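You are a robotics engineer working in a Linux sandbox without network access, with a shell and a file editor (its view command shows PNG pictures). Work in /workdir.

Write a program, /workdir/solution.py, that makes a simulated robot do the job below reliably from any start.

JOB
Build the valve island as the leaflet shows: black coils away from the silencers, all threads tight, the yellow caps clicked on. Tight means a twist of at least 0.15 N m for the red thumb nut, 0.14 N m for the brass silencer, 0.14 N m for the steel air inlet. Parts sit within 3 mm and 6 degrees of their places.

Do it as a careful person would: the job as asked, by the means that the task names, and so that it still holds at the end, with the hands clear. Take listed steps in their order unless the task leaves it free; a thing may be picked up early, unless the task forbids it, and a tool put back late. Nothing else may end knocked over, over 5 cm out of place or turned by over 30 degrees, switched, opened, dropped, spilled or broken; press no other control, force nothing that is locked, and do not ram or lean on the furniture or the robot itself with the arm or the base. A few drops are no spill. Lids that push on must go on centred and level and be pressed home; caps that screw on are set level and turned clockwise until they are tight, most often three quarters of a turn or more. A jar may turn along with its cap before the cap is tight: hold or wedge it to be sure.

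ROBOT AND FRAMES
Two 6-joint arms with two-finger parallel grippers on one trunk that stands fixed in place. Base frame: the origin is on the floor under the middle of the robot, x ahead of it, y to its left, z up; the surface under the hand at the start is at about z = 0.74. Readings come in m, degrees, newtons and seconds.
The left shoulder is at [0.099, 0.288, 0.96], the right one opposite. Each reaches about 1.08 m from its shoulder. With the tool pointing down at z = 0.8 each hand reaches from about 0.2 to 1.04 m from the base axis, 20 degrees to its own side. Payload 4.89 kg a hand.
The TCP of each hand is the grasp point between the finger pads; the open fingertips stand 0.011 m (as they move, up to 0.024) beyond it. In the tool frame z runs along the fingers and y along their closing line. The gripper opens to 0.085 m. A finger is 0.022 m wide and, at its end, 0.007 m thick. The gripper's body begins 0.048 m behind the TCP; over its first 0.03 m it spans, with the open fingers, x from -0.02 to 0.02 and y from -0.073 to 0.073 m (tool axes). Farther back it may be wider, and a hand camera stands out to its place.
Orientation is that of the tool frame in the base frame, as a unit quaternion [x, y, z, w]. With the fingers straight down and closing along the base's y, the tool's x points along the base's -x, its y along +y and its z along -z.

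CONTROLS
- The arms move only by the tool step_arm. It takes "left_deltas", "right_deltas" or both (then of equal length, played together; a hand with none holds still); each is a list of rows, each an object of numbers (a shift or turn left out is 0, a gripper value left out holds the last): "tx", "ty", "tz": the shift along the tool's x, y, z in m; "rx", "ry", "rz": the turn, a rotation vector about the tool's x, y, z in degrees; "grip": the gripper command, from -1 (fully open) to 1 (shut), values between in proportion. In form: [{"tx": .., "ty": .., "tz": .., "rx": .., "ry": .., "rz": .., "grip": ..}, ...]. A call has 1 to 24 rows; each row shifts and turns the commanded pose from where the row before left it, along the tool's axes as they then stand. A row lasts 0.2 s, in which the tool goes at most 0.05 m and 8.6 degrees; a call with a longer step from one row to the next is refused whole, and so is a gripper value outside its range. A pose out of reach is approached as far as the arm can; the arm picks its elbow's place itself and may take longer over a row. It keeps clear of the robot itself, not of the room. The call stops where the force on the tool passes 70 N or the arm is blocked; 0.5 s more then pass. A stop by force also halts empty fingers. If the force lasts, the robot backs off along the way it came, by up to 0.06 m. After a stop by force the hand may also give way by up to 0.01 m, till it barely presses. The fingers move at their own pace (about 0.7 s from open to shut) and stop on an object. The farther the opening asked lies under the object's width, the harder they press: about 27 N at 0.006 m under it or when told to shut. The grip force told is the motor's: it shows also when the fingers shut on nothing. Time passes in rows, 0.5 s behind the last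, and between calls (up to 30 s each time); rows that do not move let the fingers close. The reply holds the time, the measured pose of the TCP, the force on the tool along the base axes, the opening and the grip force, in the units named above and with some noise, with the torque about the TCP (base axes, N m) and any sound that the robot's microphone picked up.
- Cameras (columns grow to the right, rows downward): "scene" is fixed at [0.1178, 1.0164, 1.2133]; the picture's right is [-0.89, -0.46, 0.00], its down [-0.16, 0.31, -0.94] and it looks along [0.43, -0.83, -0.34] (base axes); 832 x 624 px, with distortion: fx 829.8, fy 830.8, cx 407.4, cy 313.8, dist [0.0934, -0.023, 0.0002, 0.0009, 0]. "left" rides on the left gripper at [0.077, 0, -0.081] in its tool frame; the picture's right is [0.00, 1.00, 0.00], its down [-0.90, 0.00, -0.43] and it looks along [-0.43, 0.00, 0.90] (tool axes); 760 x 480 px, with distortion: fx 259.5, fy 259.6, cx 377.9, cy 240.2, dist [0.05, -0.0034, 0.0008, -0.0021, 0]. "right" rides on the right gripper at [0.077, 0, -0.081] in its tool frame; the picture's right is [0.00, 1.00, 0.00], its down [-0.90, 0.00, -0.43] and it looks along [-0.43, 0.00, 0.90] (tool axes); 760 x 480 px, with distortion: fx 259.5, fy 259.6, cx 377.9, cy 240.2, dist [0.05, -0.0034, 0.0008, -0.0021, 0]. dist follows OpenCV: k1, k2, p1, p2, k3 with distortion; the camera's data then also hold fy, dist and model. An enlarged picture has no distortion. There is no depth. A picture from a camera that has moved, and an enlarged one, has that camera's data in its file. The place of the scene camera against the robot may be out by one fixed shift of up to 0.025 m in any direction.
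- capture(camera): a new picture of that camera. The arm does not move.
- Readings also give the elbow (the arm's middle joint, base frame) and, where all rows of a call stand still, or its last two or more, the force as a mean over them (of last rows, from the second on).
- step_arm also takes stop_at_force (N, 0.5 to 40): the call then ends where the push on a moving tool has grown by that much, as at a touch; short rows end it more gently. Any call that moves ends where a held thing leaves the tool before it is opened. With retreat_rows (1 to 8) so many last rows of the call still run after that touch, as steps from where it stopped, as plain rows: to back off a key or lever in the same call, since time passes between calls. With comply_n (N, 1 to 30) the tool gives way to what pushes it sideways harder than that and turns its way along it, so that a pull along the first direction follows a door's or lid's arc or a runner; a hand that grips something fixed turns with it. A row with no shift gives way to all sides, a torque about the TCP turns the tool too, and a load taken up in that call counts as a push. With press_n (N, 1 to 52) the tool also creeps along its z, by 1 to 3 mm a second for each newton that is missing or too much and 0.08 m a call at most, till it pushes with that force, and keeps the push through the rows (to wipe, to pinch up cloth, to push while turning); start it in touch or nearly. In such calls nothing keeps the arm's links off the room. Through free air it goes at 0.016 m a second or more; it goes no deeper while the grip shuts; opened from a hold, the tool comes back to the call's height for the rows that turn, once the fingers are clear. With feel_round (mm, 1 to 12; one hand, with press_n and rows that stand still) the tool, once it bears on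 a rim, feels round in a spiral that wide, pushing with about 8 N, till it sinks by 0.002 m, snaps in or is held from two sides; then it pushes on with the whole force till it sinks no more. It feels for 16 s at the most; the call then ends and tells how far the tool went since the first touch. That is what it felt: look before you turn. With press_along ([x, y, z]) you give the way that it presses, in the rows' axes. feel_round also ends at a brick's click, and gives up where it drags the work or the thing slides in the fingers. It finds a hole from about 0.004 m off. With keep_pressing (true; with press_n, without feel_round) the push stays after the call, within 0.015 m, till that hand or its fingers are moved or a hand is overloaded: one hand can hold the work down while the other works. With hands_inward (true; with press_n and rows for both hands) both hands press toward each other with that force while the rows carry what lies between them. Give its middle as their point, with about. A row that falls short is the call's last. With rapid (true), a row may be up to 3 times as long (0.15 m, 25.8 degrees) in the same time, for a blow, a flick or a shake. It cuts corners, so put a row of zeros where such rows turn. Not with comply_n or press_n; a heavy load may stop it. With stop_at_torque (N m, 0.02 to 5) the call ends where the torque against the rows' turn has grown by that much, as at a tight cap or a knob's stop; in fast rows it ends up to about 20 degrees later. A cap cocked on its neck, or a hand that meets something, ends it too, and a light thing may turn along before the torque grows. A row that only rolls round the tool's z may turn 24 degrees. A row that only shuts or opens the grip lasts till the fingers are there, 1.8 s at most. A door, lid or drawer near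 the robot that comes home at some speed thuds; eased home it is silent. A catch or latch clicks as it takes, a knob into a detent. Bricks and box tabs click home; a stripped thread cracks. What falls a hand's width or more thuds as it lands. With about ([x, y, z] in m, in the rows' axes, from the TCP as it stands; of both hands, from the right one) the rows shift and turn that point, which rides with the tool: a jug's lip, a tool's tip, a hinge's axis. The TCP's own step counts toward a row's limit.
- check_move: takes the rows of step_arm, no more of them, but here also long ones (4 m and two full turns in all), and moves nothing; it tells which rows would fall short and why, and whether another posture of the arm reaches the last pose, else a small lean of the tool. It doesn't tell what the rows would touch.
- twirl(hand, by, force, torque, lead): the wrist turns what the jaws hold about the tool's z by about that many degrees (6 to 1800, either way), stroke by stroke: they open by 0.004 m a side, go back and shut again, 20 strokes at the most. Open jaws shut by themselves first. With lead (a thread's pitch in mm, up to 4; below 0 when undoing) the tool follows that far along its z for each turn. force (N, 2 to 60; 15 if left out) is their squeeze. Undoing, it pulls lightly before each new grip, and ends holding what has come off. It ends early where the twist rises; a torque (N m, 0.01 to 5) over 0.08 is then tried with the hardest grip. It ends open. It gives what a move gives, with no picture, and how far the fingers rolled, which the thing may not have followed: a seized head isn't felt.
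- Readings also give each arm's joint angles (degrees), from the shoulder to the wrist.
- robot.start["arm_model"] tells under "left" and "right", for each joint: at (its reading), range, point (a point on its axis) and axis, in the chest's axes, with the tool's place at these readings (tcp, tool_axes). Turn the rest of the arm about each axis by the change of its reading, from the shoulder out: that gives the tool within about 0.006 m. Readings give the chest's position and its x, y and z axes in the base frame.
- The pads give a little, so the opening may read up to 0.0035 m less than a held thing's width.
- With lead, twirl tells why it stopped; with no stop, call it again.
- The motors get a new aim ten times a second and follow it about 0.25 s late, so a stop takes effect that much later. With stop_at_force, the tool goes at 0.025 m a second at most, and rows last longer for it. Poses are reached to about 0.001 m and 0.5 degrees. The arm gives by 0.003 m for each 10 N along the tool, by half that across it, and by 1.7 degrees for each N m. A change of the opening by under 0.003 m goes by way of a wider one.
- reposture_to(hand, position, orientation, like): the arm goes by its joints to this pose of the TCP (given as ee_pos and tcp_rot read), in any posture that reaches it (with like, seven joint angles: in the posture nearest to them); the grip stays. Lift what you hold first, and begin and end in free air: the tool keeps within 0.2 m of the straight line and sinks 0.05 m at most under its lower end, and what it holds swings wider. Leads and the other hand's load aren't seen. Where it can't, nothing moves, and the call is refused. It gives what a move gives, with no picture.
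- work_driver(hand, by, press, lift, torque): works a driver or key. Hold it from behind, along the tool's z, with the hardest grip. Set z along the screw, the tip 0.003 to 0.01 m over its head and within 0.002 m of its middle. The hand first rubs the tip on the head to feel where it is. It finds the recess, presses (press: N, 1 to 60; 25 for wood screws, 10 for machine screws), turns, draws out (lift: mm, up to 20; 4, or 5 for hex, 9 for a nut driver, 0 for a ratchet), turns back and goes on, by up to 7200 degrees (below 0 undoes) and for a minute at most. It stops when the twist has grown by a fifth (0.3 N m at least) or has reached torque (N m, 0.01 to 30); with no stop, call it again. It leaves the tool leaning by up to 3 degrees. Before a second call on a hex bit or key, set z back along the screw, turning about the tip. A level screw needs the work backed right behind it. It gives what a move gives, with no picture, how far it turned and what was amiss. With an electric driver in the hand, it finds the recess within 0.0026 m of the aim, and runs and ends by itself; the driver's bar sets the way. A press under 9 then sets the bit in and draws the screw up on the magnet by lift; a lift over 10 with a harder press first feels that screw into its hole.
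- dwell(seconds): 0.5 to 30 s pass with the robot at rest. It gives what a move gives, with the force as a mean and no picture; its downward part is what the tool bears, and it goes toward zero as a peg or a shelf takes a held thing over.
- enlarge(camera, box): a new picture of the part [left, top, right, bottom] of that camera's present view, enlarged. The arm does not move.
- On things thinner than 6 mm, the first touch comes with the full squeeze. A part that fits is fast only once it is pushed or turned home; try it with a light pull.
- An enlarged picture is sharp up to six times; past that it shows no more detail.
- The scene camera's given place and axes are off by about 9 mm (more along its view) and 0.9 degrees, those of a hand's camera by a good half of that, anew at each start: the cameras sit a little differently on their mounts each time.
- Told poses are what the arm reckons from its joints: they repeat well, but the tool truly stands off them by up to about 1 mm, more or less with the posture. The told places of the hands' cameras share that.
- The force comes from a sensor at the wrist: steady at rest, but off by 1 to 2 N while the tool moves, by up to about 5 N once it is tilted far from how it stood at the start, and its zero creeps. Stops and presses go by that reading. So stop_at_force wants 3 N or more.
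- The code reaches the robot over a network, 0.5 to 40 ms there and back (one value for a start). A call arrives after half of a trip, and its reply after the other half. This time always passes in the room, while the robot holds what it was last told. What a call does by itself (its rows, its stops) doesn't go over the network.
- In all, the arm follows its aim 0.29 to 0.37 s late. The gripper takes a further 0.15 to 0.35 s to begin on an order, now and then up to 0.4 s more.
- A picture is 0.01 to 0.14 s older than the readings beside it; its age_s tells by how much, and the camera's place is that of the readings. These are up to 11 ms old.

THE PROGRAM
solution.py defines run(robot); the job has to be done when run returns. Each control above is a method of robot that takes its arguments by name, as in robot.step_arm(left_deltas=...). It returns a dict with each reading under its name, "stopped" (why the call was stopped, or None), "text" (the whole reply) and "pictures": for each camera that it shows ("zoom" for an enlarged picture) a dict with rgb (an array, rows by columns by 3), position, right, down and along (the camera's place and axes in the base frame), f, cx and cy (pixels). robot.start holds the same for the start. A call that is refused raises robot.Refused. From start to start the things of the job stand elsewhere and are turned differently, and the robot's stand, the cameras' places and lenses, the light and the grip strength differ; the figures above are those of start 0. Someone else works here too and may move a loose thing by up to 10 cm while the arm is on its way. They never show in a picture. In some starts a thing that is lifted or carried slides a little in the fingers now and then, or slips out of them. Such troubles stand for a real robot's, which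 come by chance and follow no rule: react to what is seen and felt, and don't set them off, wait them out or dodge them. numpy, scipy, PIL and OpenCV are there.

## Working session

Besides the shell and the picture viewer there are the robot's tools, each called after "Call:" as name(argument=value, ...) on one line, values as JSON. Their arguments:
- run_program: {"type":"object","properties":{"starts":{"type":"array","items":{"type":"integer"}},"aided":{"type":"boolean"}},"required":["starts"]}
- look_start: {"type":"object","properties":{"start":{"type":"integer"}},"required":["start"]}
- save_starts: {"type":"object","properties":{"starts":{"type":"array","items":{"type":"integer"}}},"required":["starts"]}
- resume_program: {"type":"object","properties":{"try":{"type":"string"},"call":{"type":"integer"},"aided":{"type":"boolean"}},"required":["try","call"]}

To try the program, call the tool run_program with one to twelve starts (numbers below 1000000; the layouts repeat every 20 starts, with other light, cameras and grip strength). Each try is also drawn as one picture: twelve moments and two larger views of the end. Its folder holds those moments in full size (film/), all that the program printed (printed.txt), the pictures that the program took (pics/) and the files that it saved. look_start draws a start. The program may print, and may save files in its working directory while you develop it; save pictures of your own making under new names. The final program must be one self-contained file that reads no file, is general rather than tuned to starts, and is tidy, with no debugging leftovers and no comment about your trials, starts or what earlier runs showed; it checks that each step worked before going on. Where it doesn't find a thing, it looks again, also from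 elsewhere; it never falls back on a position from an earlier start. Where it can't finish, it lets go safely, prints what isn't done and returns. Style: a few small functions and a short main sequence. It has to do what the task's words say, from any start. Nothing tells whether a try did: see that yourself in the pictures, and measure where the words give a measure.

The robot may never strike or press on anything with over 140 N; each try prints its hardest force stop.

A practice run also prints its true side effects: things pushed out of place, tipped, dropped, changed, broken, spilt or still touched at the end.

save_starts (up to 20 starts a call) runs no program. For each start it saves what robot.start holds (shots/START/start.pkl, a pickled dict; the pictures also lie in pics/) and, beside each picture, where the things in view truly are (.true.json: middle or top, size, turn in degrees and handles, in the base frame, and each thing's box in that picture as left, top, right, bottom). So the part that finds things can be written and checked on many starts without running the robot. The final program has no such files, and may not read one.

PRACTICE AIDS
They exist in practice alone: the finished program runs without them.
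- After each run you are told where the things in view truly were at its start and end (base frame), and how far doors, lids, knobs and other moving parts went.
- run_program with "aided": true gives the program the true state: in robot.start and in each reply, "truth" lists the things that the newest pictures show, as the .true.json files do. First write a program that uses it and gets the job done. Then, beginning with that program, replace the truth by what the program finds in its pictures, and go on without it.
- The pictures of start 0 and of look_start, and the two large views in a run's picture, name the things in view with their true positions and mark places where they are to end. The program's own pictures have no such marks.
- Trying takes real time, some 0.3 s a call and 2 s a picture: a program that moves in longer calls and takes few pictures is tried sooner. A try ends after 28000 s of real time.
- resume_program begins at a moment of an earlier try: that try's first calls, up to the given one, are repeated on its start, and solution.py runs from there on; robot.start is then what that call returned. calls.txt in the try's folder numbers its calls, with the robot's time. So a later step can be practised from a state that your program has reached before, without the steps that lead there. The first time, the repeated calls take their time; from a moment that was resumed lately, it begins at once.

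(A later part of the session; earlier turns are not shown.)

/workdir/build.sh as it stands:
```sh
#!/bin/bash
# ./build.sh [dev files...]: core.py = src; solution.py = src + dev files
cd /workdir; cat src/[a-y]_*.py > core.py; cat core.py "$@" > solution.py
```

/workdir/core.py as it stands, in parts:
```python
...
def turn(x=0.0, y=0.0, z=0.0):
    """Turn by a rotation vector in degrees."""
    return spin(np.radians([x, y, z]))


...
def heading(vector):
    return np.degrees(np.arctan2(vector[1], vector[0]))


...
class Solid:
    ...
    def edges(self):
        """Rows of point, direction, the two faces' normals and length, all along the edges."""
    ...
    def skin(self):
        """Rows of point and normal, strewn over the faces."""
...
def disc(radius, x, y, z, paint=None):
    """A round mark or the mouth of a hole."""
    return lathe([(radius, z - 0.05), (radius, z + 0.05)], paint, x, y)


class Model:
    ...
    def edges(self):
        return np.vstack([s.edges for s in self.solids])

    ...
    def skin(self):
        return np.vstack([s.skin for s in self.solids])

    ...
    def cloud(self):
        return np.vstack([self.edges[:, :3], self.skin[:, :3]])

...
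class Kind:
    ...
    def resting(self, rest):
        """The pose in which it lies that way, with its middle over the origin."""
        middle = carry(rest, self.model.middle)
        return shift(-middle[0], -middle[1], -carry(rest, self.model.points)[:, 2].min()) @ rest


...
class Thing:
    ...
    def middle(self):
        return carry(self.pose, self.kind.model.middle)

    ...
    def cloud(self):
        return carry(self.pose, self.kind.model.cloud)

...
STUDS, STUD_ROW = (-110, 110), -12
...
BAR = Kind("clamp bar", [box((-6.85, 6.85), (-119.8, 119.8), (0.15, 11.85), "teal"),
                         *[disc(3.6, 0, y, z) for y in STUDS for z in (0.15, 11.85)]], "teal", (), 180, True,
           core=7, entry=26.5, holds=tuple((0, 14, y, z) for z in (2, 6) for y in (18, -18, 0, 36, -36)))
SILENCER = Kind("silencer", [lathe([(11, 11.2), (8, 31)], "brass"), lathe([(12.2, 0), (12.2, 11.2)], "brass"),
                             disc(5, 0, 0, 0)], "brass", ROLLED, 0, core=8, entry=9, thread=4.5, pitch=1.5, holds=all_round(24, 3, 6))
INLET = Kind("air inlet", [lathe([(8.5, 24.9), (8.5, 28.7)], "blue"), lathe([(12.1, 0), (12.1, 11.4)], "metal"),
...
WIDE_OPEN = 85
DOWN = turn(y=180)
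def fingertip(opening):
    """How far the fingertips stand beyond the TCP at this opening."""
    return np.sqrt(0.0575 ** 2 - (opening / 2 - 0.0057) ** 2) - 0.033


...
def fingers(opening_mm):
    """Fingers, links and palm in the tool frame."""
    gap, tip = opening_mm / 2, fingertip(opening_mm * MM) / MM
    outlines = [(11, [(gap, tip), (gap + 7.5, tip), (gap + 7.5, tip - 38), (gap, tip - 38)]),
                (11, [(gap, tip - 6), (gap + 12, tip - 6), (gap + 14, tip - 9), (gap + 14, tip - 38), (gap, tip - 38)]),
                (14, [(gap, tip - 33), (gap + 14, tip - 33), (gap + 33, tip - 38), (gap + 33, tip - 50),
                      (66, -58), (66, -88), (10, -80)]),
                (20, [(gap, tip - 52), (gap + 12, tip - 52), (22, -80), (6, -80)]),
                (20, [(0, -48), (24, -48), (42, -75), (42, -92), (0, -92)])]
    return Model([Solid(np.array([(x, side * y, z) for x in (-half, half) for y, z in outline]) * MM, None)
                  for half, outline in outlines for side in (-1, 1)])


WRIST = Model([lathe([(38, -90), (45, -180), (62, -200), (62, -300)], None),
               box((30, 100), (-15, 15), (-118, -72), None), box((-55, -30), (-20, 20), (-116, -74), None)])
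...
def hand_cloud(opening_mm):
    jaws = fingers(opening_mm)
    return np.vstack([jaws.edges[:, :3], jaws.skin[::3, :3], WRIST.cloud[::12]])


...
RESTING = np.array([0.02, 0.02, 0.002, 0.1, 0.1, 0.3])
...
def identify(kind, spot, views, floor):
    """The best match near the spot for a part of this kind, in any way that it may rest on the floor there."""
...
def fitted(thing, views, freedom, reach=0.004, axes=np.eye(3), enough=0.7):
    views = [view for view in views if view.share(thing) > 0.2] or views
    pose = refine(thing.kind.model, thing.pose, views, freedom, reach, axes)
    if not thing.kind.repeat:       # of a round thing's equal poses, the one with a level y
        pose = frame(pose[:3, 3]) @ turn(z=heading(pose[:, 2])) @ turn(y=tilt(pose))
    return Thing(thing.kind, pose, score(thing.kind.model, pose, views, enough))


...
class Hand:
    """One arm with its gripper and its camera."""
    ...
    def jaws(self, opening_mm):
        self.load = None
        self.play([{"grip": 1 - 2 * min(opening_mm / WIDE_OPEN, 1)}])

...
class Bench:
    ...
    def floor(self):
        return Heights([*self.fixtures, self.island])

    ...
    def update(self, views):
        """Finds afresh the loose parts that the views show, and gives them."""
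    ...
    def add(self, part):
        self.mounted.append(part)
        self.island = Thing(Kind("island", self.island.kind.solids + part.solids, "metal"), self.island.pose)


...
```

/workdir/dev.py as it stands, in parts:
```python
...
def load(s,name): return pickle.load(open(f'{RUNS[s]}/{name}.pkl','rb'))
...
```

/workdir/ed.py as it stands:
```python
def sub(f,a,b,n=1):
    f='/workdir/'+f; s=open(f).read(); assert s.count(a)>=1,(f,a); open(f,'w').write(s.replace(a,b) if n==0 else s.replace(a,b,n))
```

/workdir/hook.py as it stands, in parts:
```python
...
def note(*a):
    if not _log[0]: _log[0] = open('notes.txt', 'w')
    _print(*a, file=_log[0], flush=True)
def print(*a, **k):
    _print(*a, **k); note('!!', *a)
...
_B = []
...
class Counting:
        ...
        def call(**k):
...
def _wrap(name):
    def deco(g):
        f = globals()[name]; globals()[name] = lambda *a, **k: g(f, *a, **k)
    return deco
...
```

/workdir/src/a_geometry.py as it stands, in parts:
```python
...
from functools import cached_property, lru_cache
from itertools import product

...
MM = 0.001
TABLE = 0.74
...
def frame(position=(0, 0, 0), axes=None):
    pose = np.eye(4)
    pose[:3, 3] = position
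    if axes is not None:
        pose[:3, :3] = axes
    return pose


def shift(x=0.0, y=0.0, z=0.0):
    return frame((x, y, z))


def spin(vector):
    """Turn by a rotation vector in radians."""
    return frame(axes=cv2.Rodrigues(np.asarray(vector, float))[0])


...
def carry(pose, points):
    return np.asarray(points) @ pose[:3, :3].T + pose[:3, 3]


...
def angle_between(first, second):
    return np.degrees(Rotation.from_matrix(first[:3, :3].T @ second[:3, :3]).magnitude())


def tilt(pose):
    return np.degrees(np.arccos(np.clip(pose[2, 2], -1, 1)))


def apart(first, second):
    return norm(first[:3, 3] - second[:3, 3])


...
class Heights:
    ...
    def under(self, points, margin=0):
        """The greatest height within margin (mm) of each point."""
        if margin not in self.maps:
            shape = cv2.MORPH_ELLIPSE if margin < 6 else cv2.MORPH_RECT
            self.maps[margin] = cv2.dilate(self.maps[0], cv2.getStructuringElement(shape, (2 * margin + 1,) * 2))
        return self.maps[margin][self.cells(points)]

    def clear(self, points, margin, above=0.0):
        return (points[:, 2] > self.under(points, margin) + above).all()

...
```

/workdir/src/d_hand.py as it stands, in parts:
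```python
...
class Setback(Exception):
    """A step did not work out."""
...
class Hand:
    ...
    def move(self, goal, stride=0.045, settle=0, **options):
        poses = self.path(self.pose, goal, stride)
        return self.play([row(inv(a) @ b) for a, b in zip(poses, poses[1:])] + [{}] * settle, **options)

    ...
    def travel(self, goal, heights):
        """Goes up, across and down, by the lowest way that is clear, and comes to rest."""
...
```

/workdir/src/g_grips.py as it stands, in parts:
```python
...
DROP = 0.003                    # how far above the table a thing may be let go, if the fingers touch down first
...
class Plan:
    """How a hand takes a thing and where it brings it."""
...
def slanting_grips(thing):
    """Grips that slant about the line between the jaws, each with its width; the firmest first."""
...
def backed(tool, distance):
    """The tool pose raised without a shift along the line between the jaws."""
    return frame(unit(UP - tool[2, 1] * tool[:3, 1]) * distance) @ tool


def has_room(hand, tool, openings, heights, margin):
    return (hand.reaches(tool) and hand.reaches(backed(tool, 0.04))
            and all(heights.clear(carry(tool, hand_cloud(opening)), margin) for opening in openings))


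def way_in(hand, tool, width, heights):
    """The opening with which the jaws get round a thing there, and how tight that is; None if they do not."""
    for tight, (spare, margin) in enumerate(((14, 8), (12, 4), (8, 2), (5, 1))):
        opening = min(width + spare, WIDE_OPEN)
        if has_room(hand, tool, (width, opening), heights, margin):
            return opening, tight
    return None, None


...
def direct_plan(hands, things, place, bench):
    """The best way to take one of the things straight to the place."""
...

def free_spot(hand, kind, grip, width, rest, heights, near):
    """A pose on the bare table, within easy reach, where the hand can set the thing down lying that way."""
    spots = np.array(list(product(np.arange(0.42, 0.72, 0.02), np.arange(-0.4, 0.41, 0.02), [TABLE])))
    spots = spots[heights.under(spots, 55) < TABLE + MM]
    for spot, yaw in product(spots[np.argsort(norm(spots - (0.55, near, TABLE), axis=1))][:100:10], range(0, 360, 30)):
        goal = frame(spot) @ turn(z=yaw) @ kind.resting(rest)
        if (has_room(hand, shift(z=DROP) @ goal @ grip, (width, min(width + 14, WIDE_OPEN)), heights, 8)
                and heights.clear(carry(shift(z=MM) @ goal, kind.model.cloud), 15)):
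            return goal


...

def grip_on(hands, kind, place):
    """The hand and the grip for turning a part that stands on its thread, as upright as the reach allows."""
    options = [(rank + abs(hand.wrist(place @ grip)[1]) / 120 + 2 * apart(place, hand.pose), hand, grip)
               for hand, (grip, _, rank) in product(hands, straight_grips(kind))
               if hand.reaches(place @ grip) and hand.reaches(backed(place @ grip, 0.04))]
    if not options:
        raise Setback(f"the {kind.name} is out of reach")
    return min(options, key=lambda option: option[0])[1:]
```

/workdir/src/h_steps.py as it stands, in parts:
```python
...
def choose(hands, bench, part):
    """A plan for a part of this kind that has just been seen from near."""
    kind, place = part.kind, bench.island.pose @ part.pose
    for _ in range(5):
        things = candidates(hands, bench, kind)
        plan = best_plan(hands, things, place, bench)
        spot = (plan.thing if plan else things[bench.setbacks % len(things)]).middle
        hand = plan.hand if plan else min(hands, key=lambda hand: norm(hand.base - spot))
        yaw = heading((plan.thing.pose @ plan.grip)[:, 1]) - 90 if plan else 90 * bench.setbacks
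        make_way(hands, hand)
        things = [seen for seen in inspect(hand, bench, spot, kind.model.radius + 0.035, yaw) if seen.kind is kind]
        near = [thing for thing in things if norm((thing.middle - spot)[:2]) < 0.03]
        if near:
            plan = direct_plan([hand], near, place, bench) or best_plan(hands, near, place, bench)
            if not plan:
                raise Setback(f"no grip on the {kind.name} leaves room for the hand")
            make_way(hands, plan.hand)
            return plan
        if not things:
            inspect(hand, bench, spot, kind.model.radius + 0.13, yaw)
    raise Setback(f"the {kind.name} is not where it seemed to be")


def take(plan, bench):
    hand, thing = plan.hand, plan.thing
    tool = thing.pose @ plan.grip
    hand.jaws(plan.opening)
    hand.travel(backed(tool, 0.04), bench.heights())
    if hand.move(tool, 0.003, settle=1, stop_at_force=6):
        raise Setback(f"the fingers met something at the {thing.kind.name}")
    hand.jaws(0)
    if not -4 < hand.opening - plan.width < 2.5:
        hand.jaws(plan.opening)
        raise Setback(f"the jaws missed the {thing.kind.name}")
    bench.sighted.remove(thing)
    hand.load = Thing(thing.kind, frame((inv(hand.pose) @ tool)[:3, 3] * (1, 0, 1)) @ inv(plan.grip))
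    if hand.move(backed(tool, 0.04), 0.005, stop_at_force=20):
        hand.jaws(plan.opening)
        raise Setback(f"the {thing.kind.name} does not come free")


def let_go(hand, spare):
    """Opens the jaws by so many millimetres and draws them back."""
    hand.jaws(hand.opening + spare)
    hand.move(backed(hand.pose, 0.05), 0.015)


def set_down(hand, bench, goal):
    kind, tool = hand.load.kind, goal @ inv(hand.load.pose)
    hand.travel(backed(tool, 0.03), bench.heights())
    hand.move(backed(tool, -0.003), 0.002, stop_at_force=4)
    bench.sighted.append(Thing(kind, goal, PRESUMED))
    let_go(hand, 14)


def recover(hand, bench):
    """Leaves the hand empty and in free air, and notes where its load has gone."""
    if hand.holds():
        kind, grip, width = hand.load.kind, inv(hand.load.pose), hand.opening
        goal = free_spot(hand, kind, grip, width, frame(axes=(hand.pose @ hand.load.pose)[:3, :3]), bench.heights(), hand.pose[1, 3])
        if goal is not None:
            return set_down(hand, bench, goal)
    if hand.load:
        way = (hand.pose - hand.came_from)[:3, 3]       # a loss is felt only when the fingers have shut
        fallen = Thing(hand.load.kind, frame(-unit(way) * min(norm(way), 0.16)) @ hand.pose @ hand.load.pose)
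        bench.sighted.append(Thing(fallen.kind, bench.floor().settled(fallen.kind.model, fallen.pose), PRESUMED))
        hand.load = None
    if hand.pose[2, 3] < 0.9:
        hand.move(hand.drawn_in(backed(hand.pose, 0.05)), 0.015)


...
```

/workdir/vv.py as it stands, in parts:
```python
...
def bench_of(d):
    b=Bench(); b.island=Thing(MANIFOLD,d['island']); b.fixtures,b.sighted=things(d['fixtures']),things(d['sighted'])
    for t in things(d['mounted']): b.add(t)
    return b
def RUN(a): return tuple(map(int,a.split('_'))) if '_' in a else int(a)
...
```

```bash
cd /workdir && cat hook.py drop.py t15.py t16.py cpl.py vv.py; ls runs
```

```text
import pickle as _pk, time as _time
np.set_printoptions(precision=2, suppress=True, linewidth=170)
_print = print
_log = [None]
def note(*a):
    if not _log[0]: _log[0] = open('notes.txt', 'w')
    _print(*a, file=_log[0], flush=True)
def print(*a, **k):
    _print(*a, **k); note('!!', *a)
_look, _n = Hand.look, [0]
def _saving(self, *a, **k):
    v = _look(self, *a, **k); v.n = _n[0]; _n[0] += 1
    _pk.dump(dict(jpg=cv2.imencode('.jpg', v.rgb.clip(0,255).round().astype(np.uint8), [1, 98, cv2.IMWRITE_JPEG_SAMPLING_FACTOR, cv2.IMWRITE_JPEG_SAMPLING_FACTOR_444])[1], clear=cv2.imencode('.png', v.clear)[1], pose=v.pose, focal=v.focal, centre=v.centre, tool=v.tool, side=self.side, mount=self.mount, opening=self.told('opening'), clock=self.reading['clock'],
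        load=self.load and (self.load.kind.name, self.load.pose), bench=_B and _B[0].island and _dump_bench(_B[0])), open(f'v{v.n:03d}.pkl', 'wb'))
    return v
Hand.look = _saving
_B = []
_binit = Bench.__init__
def _bi(self): _binit(self); _B[:] = [self]
Bench.__init__ = _bi
def _dump_bench(b):
    d = lambda ts: [(t.kind.name, t.pose, t.score) for t in ts if t]
    return dict(fixtures=d(b.fixtures), island=b.island.pose, sighted=d(b.sighted), mounted=d(b.mounted))
class Counting:
    def __init__(s, robot, n=0): s._r, s.n, s.start, s.Refused, s.clock = robot, n, robot.start, robot.Refused, 0; s.log = open('log.txt', 'w')
    def __getattr__(s, name):
        def call(**k):
            s.n += 1; r = getattr(s._r, name)(**k)
            side = k.get('hand') or ('left' if 'left_deltas' in k else 'right')
            if name != 'enlarge':
                rows = k.get(side + '_deltas', []); s.clock = r['clock']
                o = {a: b for a, b in k.items() if 'deltas' not in a and a != 'hand'}
                rest = ' '.join(l for l in r['text'].splitlines() if not l.startswith(('left', 'right', 'clock', 'chest')))[:330]
                s.log.write(f"{s.n} {r['clock']:.1f} {side[0]} {name} n={len(rows)} {o or ''} pos {np.array(r[side + '_ee_pos']) * 1e3} F {r[side + '_ft_force']} M {r[side + '_moment']} open {r[side + '_opening'] * 1e3:.1f} | {rest}\n")
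                if name == 'twirl' or 'heard' in rest and 'snap' not in rest: note('   ', s.n, name, round(k.get('by', 0)), r[side + '_ee_pos'][2], rest.replace('fingers rolled', '').replace('the twist at the wrist rose to the torque asked for', 'TIGHT')[:110])
            else: s.log.write(f'{s.n} picture v{_n[0]:03d}\n')
            s.log.flush()
            return r
        return call
def checkpoint(hands, bench, text=''):
    n = hands[0].robot.n
    _pk.dump(dict(n=n, bench=_dump_bench(bench), hands=[{k: (v and (v.kind.name, v.pose) if k == 'load' else {a: b for a, b in v.items() if a != 'pictures'} if k == 'reading' else {a: b for a, b in v.items() if a != 'rgb'} if k == 'lens' else v) for k, v in vars(h).items() if k != 'robot'} for h in hands]), open(f'cp{n}.pkl', 'wb'))
    note(f'== cp{n} t={hands[0].robot.clock:.0f} cpu={_time.process_time():.0f} v{_n[0]} {text}')
def _wrap(name):
    def deco(g):
        f = globals()[name]; globals()[name] = lambda *a, **k: g(f, *a, **k)
    return deco
@_wrap('run')
def _(f, robot):
    f(Counting(robot)); note('END')
@_wrap('mount')
def _(f, hands, bench, part):
    checkpoint(hands, bench, f'step {len(bench.mounted)} {part.kind.name}'); return f(hands, bench, part)
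@_wrap('screw')
def _(f, hands, bench, part, *a):
    checkpoint(hands, bench, f'screw {part.kind.name} {part.pose[0, 3]}'); return f(hands, bench, part, *a)
@_wrap('take')
def _(f, plan, bench):
    t = plan.thing
    note(f'take {plan.hand.side} v{_n[0] - 1} {t.middle * 1e3} t{tilt(t.pose):.0f} s{t.score:.2f} w{plan.width}/{plan.opening} slant {180 - tilt(plan.grip):.0f} {"" if plan.final else "STAGE"}')
    return f(plan, bench)
@_wrap('aim')
def _(f, hand, bench, place):
    l0, i0 = hand.load, bench.island; r = f(hand, bench, place); l1, i1 = hand.load, bench.island
    note(f'aim v{_n[0] - 1} load {l1.score:.2f} {(l1.middle - l0.middle) * 1e3} pitch {np.degrees(l1.pose[0, 2] - l0.pose[0, 2]):.1f} island {i1.score:.2f} {(carry(i1.pose, place[:3, 3]) - carry(i0.pose, place[:3, 3]))[:2] * 1e3} {heading(i1.pose[:, 0]) - heading(i0.pose[:, 0]):.2f}')
    return r


import random as _random
_dropped, _rng = {}, _random.Random()
_play = Hand.play
def _dropping(self, rows, **options):
    step = len(_B[0].mounted)
    if self.load and not options and len(rows) >= 4 and step not in _dropped and sum(abs(r.get('tx', 0)) + abs(r.get('ty', 0)) for r in rows) > 0.05:
        _dropped[step] = 1
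        k = _rng.randrange(0, min(len(rows), 24) - 2)
        rows = [dict(r) for r in rows[:24]] + [{}] * max(0, k + 7 - len(rows)); rows = [dict(r) for r in rows[:24]]
        rows[k]['grip'] = 1 - 2 * min((self.opening + 5) / 85, 1)
        self.came_from = self.pose; self.reading = self.call('step_arm', **{f'{self.side}_deltas': rows})
        self.reading = self.call('step_arm', **{f'{self.side}_deltas': [{'grip': 1}]})
        note(f'DROP {self.load.kind.name} row {k}/{len(rows)} open {self.opening}')
        if not self.holds(): raise Setback('dropped on purpose')
        return None
    return _play(self, rows, **options)
Hand.play = _dropping
def screw(hands, bench, part, *a): pass
from cpl import *
import time
ims=[]
for a in sys.argv[1:]:
    r,n=a.split(':'); n=int(n); vs=[lv(RUN(r),k) for k in (n,n-1)]; b=bench_of(vs[0].d['bench'])
    b.sighted=[t for t in b.sighted if not any(p.contains(carry(inv(b.island.pose),t.middle),0) for p in b.mounted)]
    import glob; c=max(int(f.split('cp')[-1][:-4]) for f in glob.glob(rd(RUN(r))+'/cp*.pkl')); hands,_=cp(RUN(r),c)
    t0=time.time(); new=b.update(vs); t1=time.time(); part=JOB[len(b.mounted)]; print(a,f'{t1-t0:.1f}s',end=' '); o=''
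    for t in new:
        o+=f'\n    {t.kind.name} {(t.middle*1e3).round()} t{tilt(t.pose):.0f} {t.score:.2f}'
        if t.kind is part.kind:
            t1=time.time(); p=best_plan(hands,[t],b.island.pose@part.pose,b)
            o+=(' NO PLAN' if not p else f' {p.hand.side} w{p.width}/{p.opening} tool {180-tilt(t.pose@p.grip):.0f} {"direct" if p.final else "stage"}')+f' {time.time()-t1:.1f}s'
    print(o); im=overlay(vs[0],[(t.kind.model,t.pose) for t in new],size=300); cv2.putText(im,a,(2,24),0,0.9,(255,255,255),2); ims.append(cv2.resize(im,None,fx=.55,fy=.55,interpolation=cv2.INTER_AREA))
show(ims,4)
from cpl import *
hands,b=cp((20,7),438); vs=[lv((20,7),k) for k in (89,88)]; new=b.update(vs); t=[t for t in new if t.kind is GASKET][0]
p=best_plan(hands,[t],b.island.pose@JOB[5].pose,b); tool=t.pose@p.grip; print(tool[:3,3])
tool[:3,3]=(.5492,.1207,.7975)
for n,q in (('stud',(-110,-12,89.5)),('pin',(-72,-22,42)),('silencer',(-70,-74,63.5))): 
    x=carry(inv(tool)@b.island.pose,np.array(q)*MM)*1e3; print(n,x.round(1),'above tip',round(fingertip(.077)*1e3-x[2],1),'out',abs(x[1])-38.5)
from vv import *
def cp(run,n):
    d=pickle.load(open(f'{rd(run)}/cp{n}.pkl','rb')); hands=[]
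    for h in d['hands']:
        hand=Hand.__new__(Hand); vars(hand).update(h); hand.load=h['load'] and Thing(K[h['load'][0]],h['load'][1]); hands.append(hand)
    return hands,bench_of(d['bench'])
def listing(ts): print(' | '.join(f'{t.kind.name} {(t.middle * 1e3).round(1)} t{tilt(t.pose):.0f} {t.score:.2f}' for t in ts))
from dev import *
from core import *
import sys
K = {k.name: k for k in [MANIFOLD, *(f[0] for f in FIXTURES), *(p.kind for p in JOB)]}
def things(d): return [Thing(K[n],p,s) for n,p,s in d]
def bench_of(d):
    b=Bench(); b.island=Thing(MANIFOLD,d['island']); b.fixtures,b.sighted=things(d['fixtures']),things(d['sighted'])
    for t in things(d['mounted']): b.add(t)
    return b
def RUN(a): return tuple(map(int,a.split('_'))) if '_' in a else int(a)
if __name__=='__main__':
    ims=[]; plain='-p' in sys.argv; A=[a for a in sys.argv[1:] if a!='-p']
    for n in A[1:]:
        v=lv(RUN(A[0]),int(n)); d=v.d; items=[]
        if d['bench'] and not plain:
            b=bench_of(d['bench']); items=[(t.kind.model,t.pose) for t in [b.island]+b.loose if v.share(t)>0.05]
        if d['load'] and not plain: items.append((K[d['load'][0]].model,v.tool@d['load'][1]))
        im=overlay(v,items,size=200); cv2.putText(im,n,(2,14),0,0.5,(255,255,255)); ims.append(im)
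    show(ims,2 if len(ims)<=4 else 3)
002_start1
003_start1
004_start1
005_start1
006_start0
006_start11
006_start4
006_start5
007_start10
007_start12
007_start13
007_start14
007_start16
007_start17
007_start2
007_start3
007_start6
007_start7
007_start8
007_start9
008_start7
009_start5
010_start5
011_start5
012_start5
013_start5
014_start5
015_start5
016_start5
017_start1
017_start15
017_start18
017_start5
018_start0
018_start11
018_start3
018_start4
019_start11
019_start14
019_start16
019_start7
020_start11
020_start14
020_start16
020_start7
```

```bash
cd /workdir && cp -r src src_020 && cat > e1.py <<'EOF'
from ed import sub
sub('src/b_parts.py', '''                         *[disc(3.6, 0, y, z) for y in STUDS for z in (0.15, 11.85)]], "teal", (), 180, True,
           core=7, entry=26.5, holds=tuple((0, 14, y, z) for z in (2, 6) for y in (18, -18, 0, 36, -36)))''',
'''                         *[disc(3.6, 0, y, z) for y in STUDS for z in (0.15, 11.85)]],
           "teal", (turn(y=90),), 180, True, core=7, entry=26.5,
           holds=tuple((0, 14, side * y, z) for z, y in ((2, 18), (2, 0), (2, 36), (6, 18), (6, 0), (6, 36), (2, 60),
                                                         (8.5, 0), (8.5, 18), (2, 85), (9.5, 0)) for side in (1, -1)))''')
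sub('src/b_parts.py', '''    return np.vstack([jaws.edges[:, :3], jaws.skin[::3, :3], WRIST.cloud[::12]])''',
'''    leading = jaws.skin[:, 5] > 0.1
    return np.vstack([jaws.edges[:, :3], jaws.skin[leading, :3], jaws.skin[~leading, :3][::3], WRIST.cloud[::12]])''')
sub('src/b_parts.py', '(14, [(gap, tip - 33)', '(16, [(gap, tip - 33)')
EOF
python e1.py && ./build.sh hook.py && python -c "
from core import *
print(len(hand_cloud(40)), len(fingers(40).edges), len(fingers(40).skin))
" && python t16.py && python t15.py 20_11:172 20_11:196 20_7:87 20_14:178 20_16:166 20_16:168 19_11:97 19_7:81 19_16:113
```

```text
7222 1774 8018
[0.5497 0.1173 0.7868]
stud [-18.7 -64.  -27.9] above tip 42.1 out 25.506813933538652
pin [ 30.1 -53.3   8.2] above tip 6.0 out 14.770156455509657
silencer [ 25.8  -1.4 -13.2] above tip 27.5 out -37.12786416370682
20_11:172 2.4s 
    clamp bar [ 791. -415.  746.] t0 0.70 right w14/28 tool 0 direct 0.3s
    signal cap [ 668. -315.  761.] t0 0.68
    signal cap [ 802. -340.  761.] t1 0.68
    signal cap [ 779. -264.  760.] t1 0.67
    signal cap [ 748. -370.  761.] t0 0.66
20_11:196 2.2s 
    clamp bar [ 791. -414.  746.] t3 0.80 right w14/28 tool 3 direct 0.1s
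    signal cap [ 668. -315.  760.] t0 0.73
    signal cap [ 779. -264.  760.] t1 0.72
    signal cap [ 748. -370.  760.] t0 0.69
    signal cap [ 802. -340.  761.] t1 0.68
20_7:87 1.4s 
    gasket [550. 115. 770.] t0 0.87 left w72/77 tool 15 stage 0.9s
    signal cap [478.  99. 752.] t0 0.73
20_14:178 1.3s 
    blue valve [541. -41. 750.] t86 0.59 left w72/85 tool 1 stage 0.8s
20_16:166 2.0s 
    thumb nut [ 614. -137.  753.] t1 0.89
    signal cap [ 575. -104.  752.] t1 0.79
    clamp bar [649.  32. 746.] t85 0.75 NO PLAN 0.2s
    signal cap [780.  -5. 748.] t92 0.62
20_16:168 3.5s 
    clamp bar [648.  31. 749.] t89 0.76 NO PLAN 0.2s
    signal cap [780.  -4. 749.] t89 0.59
19_11:97 2.5s 
    gasket [706. 104. 767.] t48 0.84 left w20/25 tool 29 stage 0.3s
19_7:81 10.3s 
    gasket [566. 291. 756.] t28 0.89 left w72/84 tool 28 direct 0.2s
    gasket [549. 161. 742.] t0 0.84 left w72/84 tool 0 direct 0.2s
19_16:113 0.6s 
    gasket [553. 114. 767.] t47 0.84 left w20/25 tool 32 stage 0.3s
```

```bash
cd /workdir && python - <<'EOF'
s=open('src/g_grips.py').read()
a=s.index('def free_spot('); b=s.index('def grip_on(')
new='''def leeway(tool):
    """By how many millimetres the jaws open to leave a thing on the table: less if one of them is under it."""
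    return round(14 - 10 * abs(tool[2, 1]))


def free_spots(hand, kind, grip, width, rest, heights, near):
    """Poses on the bare table, within easy reach, where the hand can set the thing down lying that way."""
    spots = np.array(list(product(np.arange(0.42, 0.72, 0.02), np.arange(-0.4, 0.41, 0.02), [TABLE])))
    spots = spots[heights.under(spots, 55) < TABLE + MM]
    for spot, yaw in product(spots[np.argsort(norm(spots - (0.55, near, TABLE), axis=1))][:100:10], range(0, 360, 30)):
        goal = frame(spot) @ turn(z=yaw) @ kind.resting(rest)
        tool = shift(z=DROP) @ goal @ grip
        if (has_room(hand, tool, (width, min(width + leeway(tool), WIDE_OPEN)), heights, 8)
                and heights.clear(carry(shift(z=MM) @ goal, kind.model.cloud), 15)):
            yield goal


def turnings(thing, tipped):
    """Ways to leave the thing tipped by that angle: the grip, its width, and the turn into how it then lies."""
    for grip, width in slanting_grips(thing):
        yield grip, width, spin(grip[:3, 1] * np.radians(tipped))
    if thing.kind is BAR and not tipped:        # off its side it falls by itself, from a lean past its balance
        for aside, side in product((0, 30, -30, 60, -60, 90, -90), (90, 270)):
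            tips = shift(-2.5 * MM, aside * MM, 6 * MM) @ turn(y=-90) @ turn(z=side) @ DOWN
            yield tips @ shift(z=-fingertip(12 * MM)), 12, turn(y=40)


def detours(hands, things, place, bench, tippings):
    """Plans to set one of the things on a free spot, tipped by one of these angles."""
    for tipped, thing in product(tippings, things):
        heights, kind = bench.heights(without=thing), thing.kind
        for (grip, width, rest), hand in product(turnings(thing, tipped), hands):
            lying = kind.resting(rest)
            if (tilt(rest @ grip) > 120 and carry(lying, kind.model.points)[:, 2].max() < 0.04
                    and carry(lying @ grip, hand_cloud(width))[:, 2].min() > -DROP):
                opening, _ = way_in(hand, thing.pose @ grip, width, heights)
                for goal in free_spots(hand, kind, grip, width, rest, heights, place[1, 3]) if opening else ():
                    yield Plan(hand, thing, grip, width, opening, goal, final=False)


def best_plan(hands, things, place, bench):
    """Straight to the place if that can be; else upright to a free spot; else so that it can be stood up next."""
    handier = (plan for plan in islice(detours(hands, things, place, bench, (90, -90)), 60)
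               if any(detours(hands, [Thing(plan.thing.kind, plan.goal)], place, bench, (0,))))
    return (direct_plan(hands, things, place, bench)
            or next(chain(detours(hands, things, place, bench, (0, 12, -12)), handier), None))


'''
open('src/g_grips.py','w').write(s[:a]+new+s[b:])
from ed import sub
sub('src/a_geometry.py','from itertools import product','from itertools import chain, islice, product')
sub('src/g_grips.py','''    for tight, (spare, margin) in enumerate(((14, 8), (12, 4), (8, 2), (5, 1))):
''','''    if any(apart(tool, failed) < 0.004 and angle_between(tool, failed) < 12 for failed in hand.failed_grips):
        return None, None
    for tight, (spare, margin) in enumerate(((14, 8), (12, 4), (8, 2), (5, 1))):
''')
sub('src/d_hand.py','''        self.came_from = self.pose

    @property
    def pose''','''        self.came_from = self.pose
        self.failed_grips = []      # tool poses that are not to be tried again while there are others

    @property
    def pose''')
sub('src/h_steps.py','''            if not plan:
                raise Setback(f"no grip''','''            if not plan:
                hand.failed_grips.clear()
                raise Setback(f"no grip''')
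sub('src/h_steps.py','''    hand.travel(backed(tool, 0.04), bench.heights())
    if hand.move(tool, 0.003, settle=1, stop_at_force=6):''','''    hand.failed_grips.append(tool)
    hand.travel(backed(tool, 0.04), bench.heights())
    if hand.move(tool, 0.003, settle=1, stop_at_force=6):''')
sub('src/h_steps.py','''        raise Setback(f"the {thing.kind.name} does not come free")
''','''        raise Setback(f"the {thing.kind.name} does not come free")
    hand.failed_grips.clear()
''')
sub('src/h_steps.py','''    let_go(hand, 14)
''','''    let_go(hand, leeway(tool))
''')
sub('src/h_steps.py','''        kind, grip, width = hand.load.kind, inv(hand.load.pose), hand.opening
        goal = free_spot(hand, kind, grip, width, frame(axes=(hand.pose @ hand.load.pose)[:3, :3]), bench.heights(), hand.pose[1, 3])
        if goal is not None:
            return set_down(hand, bench, goal)
''','''        kind, grip, rest = hand.load.kind, inv(hand.load.pose), frame(axes=(hand.pose @ hand.load.pose)[:3, :3])
        for goal in free_spots(hand, kind, grip, hand.opening, rest, bench.heights(), hand.pose[1, 3]):
            return set_down(hand, bench, goal)
''')
sub('cpl.py',"vars(hand).update(h);","hand.failed_grips=[]; vars(hand).update(h);")
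EOF
./build.sh hook.py && python t15.py 20_7:87 20_14:178 20_16:166 20_16:168 19_11:97 19_16:113; cat t12.py
```

```text
20_7:87 1.5s 
    gasket [550. 115. 770.] t0 0.87 left w72/77 tool 15 stage 1.0s
    signal cap [478.  99. 752.] t0 0.73
20_14:178 1.3s 
    blue valve [541. -41. 750.] t86 0.59 left w72/85 tool 1 stage 2.9s
20_16:166 2.2s 
    thumb nut [ 614. -137.  753.] t1 0.89
    signal cap [ 575. -104.  752.] t1 0.79
    clamp bar [649.  32. 746.] t85 0.75 right w12/17 tool 5 stage 0.2s
    signal cap [780.  -5. 748.] t92 0.62
20_16:168 3.9s 
    clamp bar [648.  31. 749.] t89 0.76 right w12/20 tool 1 stage 0.2s
    signal cap [780.  -4. 749.] t89 0.59
19_11:97 2.7s 
    gasket [706. 104. 767.] t48 0.84 left w20/25 tool 29 stage 0.4s
19_16:113 0.7s 
    gasket [553. 114. 767.] t47 0.84 left w20/25 tool 32 stage 0.3s
from cpl import *
import time
hands,b=cp((18,11),233)
b.sighted=[t for t in b.sighted if t.kind is not SILENCER and abs(t.middle[0]-.52)>.1]
F=b.floor()
for kind,rests in ((SILENCER,[turn(y=103),turn(y=106),turn(y=180)]),(INLET,[turn(y=90),turn(y=101),turn(y=180)]),(CAP,[turn(y=90),turn(y=93)]),(NUT,[turn(y=50),turn(y=90),turn(y=180)]),(RED_VALVE,ON_A_SIDE),(BLANK,ON_A_SIDE),(GASKET,[turn(y=90)]),(BAR,[turn(y=90)])):
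  for rest in rests:
    o=''; t0=time.time()
    for yaw in range(0,360,60):
        th=Thing(kind, shift(.52,-.2,TABLE-0.001)@turn(z=yaw)@kind.resting(rest))
        p=staging_plan(hands,[th],b.island.pose,b)
        o+=' -' if not p else f' {p.hand.side[0]}:{180-tilt(th.pose@p.grip):.0f}/{180-tilt(p.goal@p.grip):.0f}>t{tilt(p.goal):.0f}'
    print(kind.name,round(tilt(rest)),o,f'{(time.time()-t0)/6:.1f}s')
```

```bash
cd /workdir && sed -i 's/p=staging_plan(hands,\[th\],b.island.pose,b)/p=best_plan(hands,[th],b.island.pose,b)/' t12.py && python t12.py; grep -H -A1 "clamp bar" runs/0{07,17,18}*/notes.txt | grep take | head -30
```

```text
silencer 103  r:58/45>t0 l:48/55>t0 r:48/55>t0 l:38/53>t12 l:48/55>t0 r:48/55>t0 0.7s
silencer 106  r:51/43>t12 l:51/43>t12 r:51/43>t12 l:41/53>t12 l:51/43>t12 r:51/43>t12 1.1s
silencer 180  l:45/45>t90 r:45/45>t90 r:45/45>t90 l:45/45>t90 r:45/45>t90 r:45/45>t90 2.4s
air inlet 90  l:35/55>t0 l:35/55>t0 l:35/55>t0 l:35/55>t0 l:35/55>t0 r:35/55>t0 0.5s
air inlet 101  l:46/55>t0 l:46/55>t0 r:46/55>t0 l:48/43>t12 l:46/55>t0 r:46/55>t0 0.6s
air inlet 180  l:45/45>t90 r:45/45>t90 r:45/45>t90 l:45/45>t90 r:45/45>t90 r:45/45>t90 2.5s
signal cap 90  r:55/35>t0 l:55/35>t0 r:55/35>t0 l:35/55>t0 l:55/35>t0 r:55/35>t0 0.5s
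signal cap 93  r:58/35>t0 l:58/35>t0 r:58/35>t0 l:38/55>t0 l:58/35>t0 r:58/35>t0 0.5s
thumb nut 50  l:5/45>t0 l:5/45>t0 l:5/45>t0 l:5/45>t0 l:5/45>t0 l:5/45>t0 0.5s
thumb nut 90  l:35/55>t0 l:35/55>t0 l:35/55>t0 l:35/55>t0 l:35/55>t0 r:35/55>t0 0.5s
thumb nut 180  l:35/55>t90 l:35/55>t90 l:35/55>t90 l:35/55>t90 l:35/55>t90 r:35/55>t90 7.8s
red valve 90  r:55/35>t0 l:55/35>t0 r:55/35>t0 l:35/55>t0 l:55/35>t0 r:55/35>t0 0.2s
red valve 90  l:35/55>t0 l:55/35>t0 r:55/35>t0 r:55/35>t0 l:55/35>t0 r:55/35>t0 0.2s
red valve 180  l:45/45>t90 l:45/45>t90 r:45/45>t90 l:45/45>t90 l:45/45>t90 r:45/45>t90 0.7s
blanking block 90  r:55/35>t0 l:55/35>t0 r:55/35>t0 l:35/55>t0 l:55/35>t0 r:55/35>t0 0.2s
blanking block 90  l:35/55>t0 l:55/35>t0 r:55/35>t0 r:55/35>t0 l:55/35>t0 r:55/35>t0 0.2s
blanking block 180  l:45/45>t90 l:45/45>t90 r:45/45>t90 l:45/45>t90 l:45/45>t90 r:45/45>t90 0.9s
gasket 90  l:35/55>t0 l:35/55>t0 l:35/55>t0 l:35/55>t0 l:35/55>t0 r:35/55>t0 0.2s
clamp bar 90  l:0/50>t40 l:0/50>t40 l:0/50>t40 l:0/50>t40 l:0/50>t40 l:0/50>t40 0.1s
runs/017_start1/notes.txt-take right v82 [ 846.97 -245.38  744.57] t0 s0.92 w14/22 slant 0 
runs/017_start15/notes.txt-take right v79 [ 624.   -346.67  754.12] t1 s0.83 w14/28 slant 0 
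runs/017_start18/notes.txt-take right v81 [ 607.6  -537.98  745.43] t0 s0.78 w14/28 slant 0 
runs/017_start18/notes.txt-take right v84 [500.26 -61.57 745.52] t0 s0.85 w14/28 slant 0 
runs/017_start5/notes.txt-take right v81 [ 594.73 -245.37  753.17] t4 s0.69 w14/28 slant 0 
runs/017_start5/notes.txt-take right v84 [481.04  60.43 745.06] t0 s0.88 w14/28 slant 0 
runs/017_start5/notes.txt-take right v87 [480.44  60.61 745.41] t0 s0.88 w14/28 slant 0 
runs/017_start5/notes.txt-take right v90 [479.84  60.42 746.1 ] t0 s0.88 w14/28 slant 0 
runs/018_start0/notes.txt-take right v104 [ 733.33 -317.21  752.52] t14 s0.77 w14/28 slant 0 
runs/018_start3/notes.txt-take right v100 [ 797.99 -428.13  750.39] t2 s0.84 w14/28 slant 0 
runs/018_start4/notes.txt-take right v90 [ 819.39 -363.78  753.93] t1 s0.88 w14/28 slant 0 grep: runs/007*/notes.txt: No such file or directory
```

```bash
cd /workdir && cat > t17.py <<'EOF'
from cpl import *
import glob, core
for a in '17_1:82 17_15:79 17_18:81 17_18:84 17_5:81 17_5:84 18_0:104 18_3:100 18_4:90 20_11:172 20_16:166'.split():
    r,n=a.split(':'); n=int(n); vs=[lv(RUN(r),k) for k in (n,n-1)]; b=bench_of(vs[0].d['bench'])
    old=max((t for t in b.sighted if t.kind is BAR), key=lambda t:t.score)
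    o=a
    for rests in ((),(turn(y=90),)):
        BAR.rests=rests
        t=identify(BAR,old.middle,vs,b.floor()); o+=f' | t{tilt(t.pose):.0f} {t.score:.2f} z{t.middle[2]*1e3:.1f}'
    # forced side
    m=t.middle; side=frame(m)@turn(z=heading(t.pose[:,1])-90)@turn(y=90)@shift(z=-.006)
    f=fitted(Thing(BAR,side),vs,RESTING); o+=f' | forced side {f.score:.2f}'
    print(o)
EOF
python t17.py
```

```text
17_1:82 | t0 0.92 z744.6 | t0 0.92 z744.6 | forced side 0.65
17_15:79 | t1 0.82 z754.1 | t1 0.82 z754.1 | forced side 0.63
17_18:81 | t1 0.78 z745.5 | t1 0.78 z745.5 | forced side 0.57
17_18:84 | t0 0.85 z745.5 | t0 0.85 z745.5 | forced side 0.63
17_5:81 | t4 0.70 z753.2 | t4 0.70 z753.2 | forced side 0.53
17_5:84 | t0 0.88 z745.0 | t0 0.88 z745.0 | forced side 0.65
18_0:104 | t14 0.78 z752.5 | t14 0.78 z752.5 | forced side 0.51
18_3:100 | t2 0.84 z750.4 | t2 0.84 z750.4 | forced side 0.63
18_4:90 | t1 0.87 z753.9 | t1 0.87 z753.9 | forced side 0.60
20_11:172 | t0 0.70 z746.2 | t0 0.70 z746.2 | forced side 0.53
20_16:166 | t3 0.38 z744.5 | t85 0.75 z746.2 | forced side 0.75
```

```bash
cd /workdir && cat > drop.py <<'EOF'


import random as _random
_dropped, _rng = {}, _random.Random()
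_play = Hand.play
def _dropping(self, rows, **options):
    step = len(_B[0].mounted)
    if self.load and not options and len(rows) >= 4 and step >= 13 and _dropped.get(step, 0) < (3 if step == 13 else 1) and sum(abs(r.get('tx', 0)) + abs(r.get('ty', 0)) for r in rows) > 0.05:
        _dropped[step] = _dropped.get(step, 0) + 1
        k = _rng.randrange(0, min(len(rows), 24) - 2)
        rows = [dict(r) for r in rows[:24]] + [{}] * max(0, k + 7 - len(rows)); rows = [dict(r) for r in rows[:24]]
        rows[k]['grip'] = 1 - 2 * min((self.opening + 5) / 85, 1)
        self.came_from = self.pose; self.reading = self.call('step_arm', **{f'{self.side}_deltas': rows})
        self.reading = self.call('step_arm', **{f'{self.side}_deltas': [{'grip': 1}]})
        note(f'DROP {self.load.kind.name} row {k}/{len(rows)} open {self.opening}')
        if not self.holds(): raise Setback('dropped on purpose')
        return None
    return _play(self, rows, **options)
Hand.play = _dropping
def screw(hands, bench, part, *a): pass
_moved = set()
@_wrap('insert')
def _(f, hand, bench, place):
    step = len(bench.mounted)
    if step in (1, 5, 10) and step not in _moved:
        _moved.add(step); a, r = _rng.uniform(0, 6.28), _rng.choice((0.01, 0.03, 0.036, 0.06, 0.1)); m = bench.island.middle
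        note(f'MOVE island {r} {np.degrees(a):.0f}')
        bench.island = Thing(bench.island.kind, shift(r * np.cos(a), r * np.sin(a)) @ frame(m) @ turn(z=_rng.uniform(-10, 10)) @ frame(-m) @ bench.island.pose)
    return f(hand, bench, place)
EOF
./build.sh hook.py drop.py
```

```text
(no output)
```

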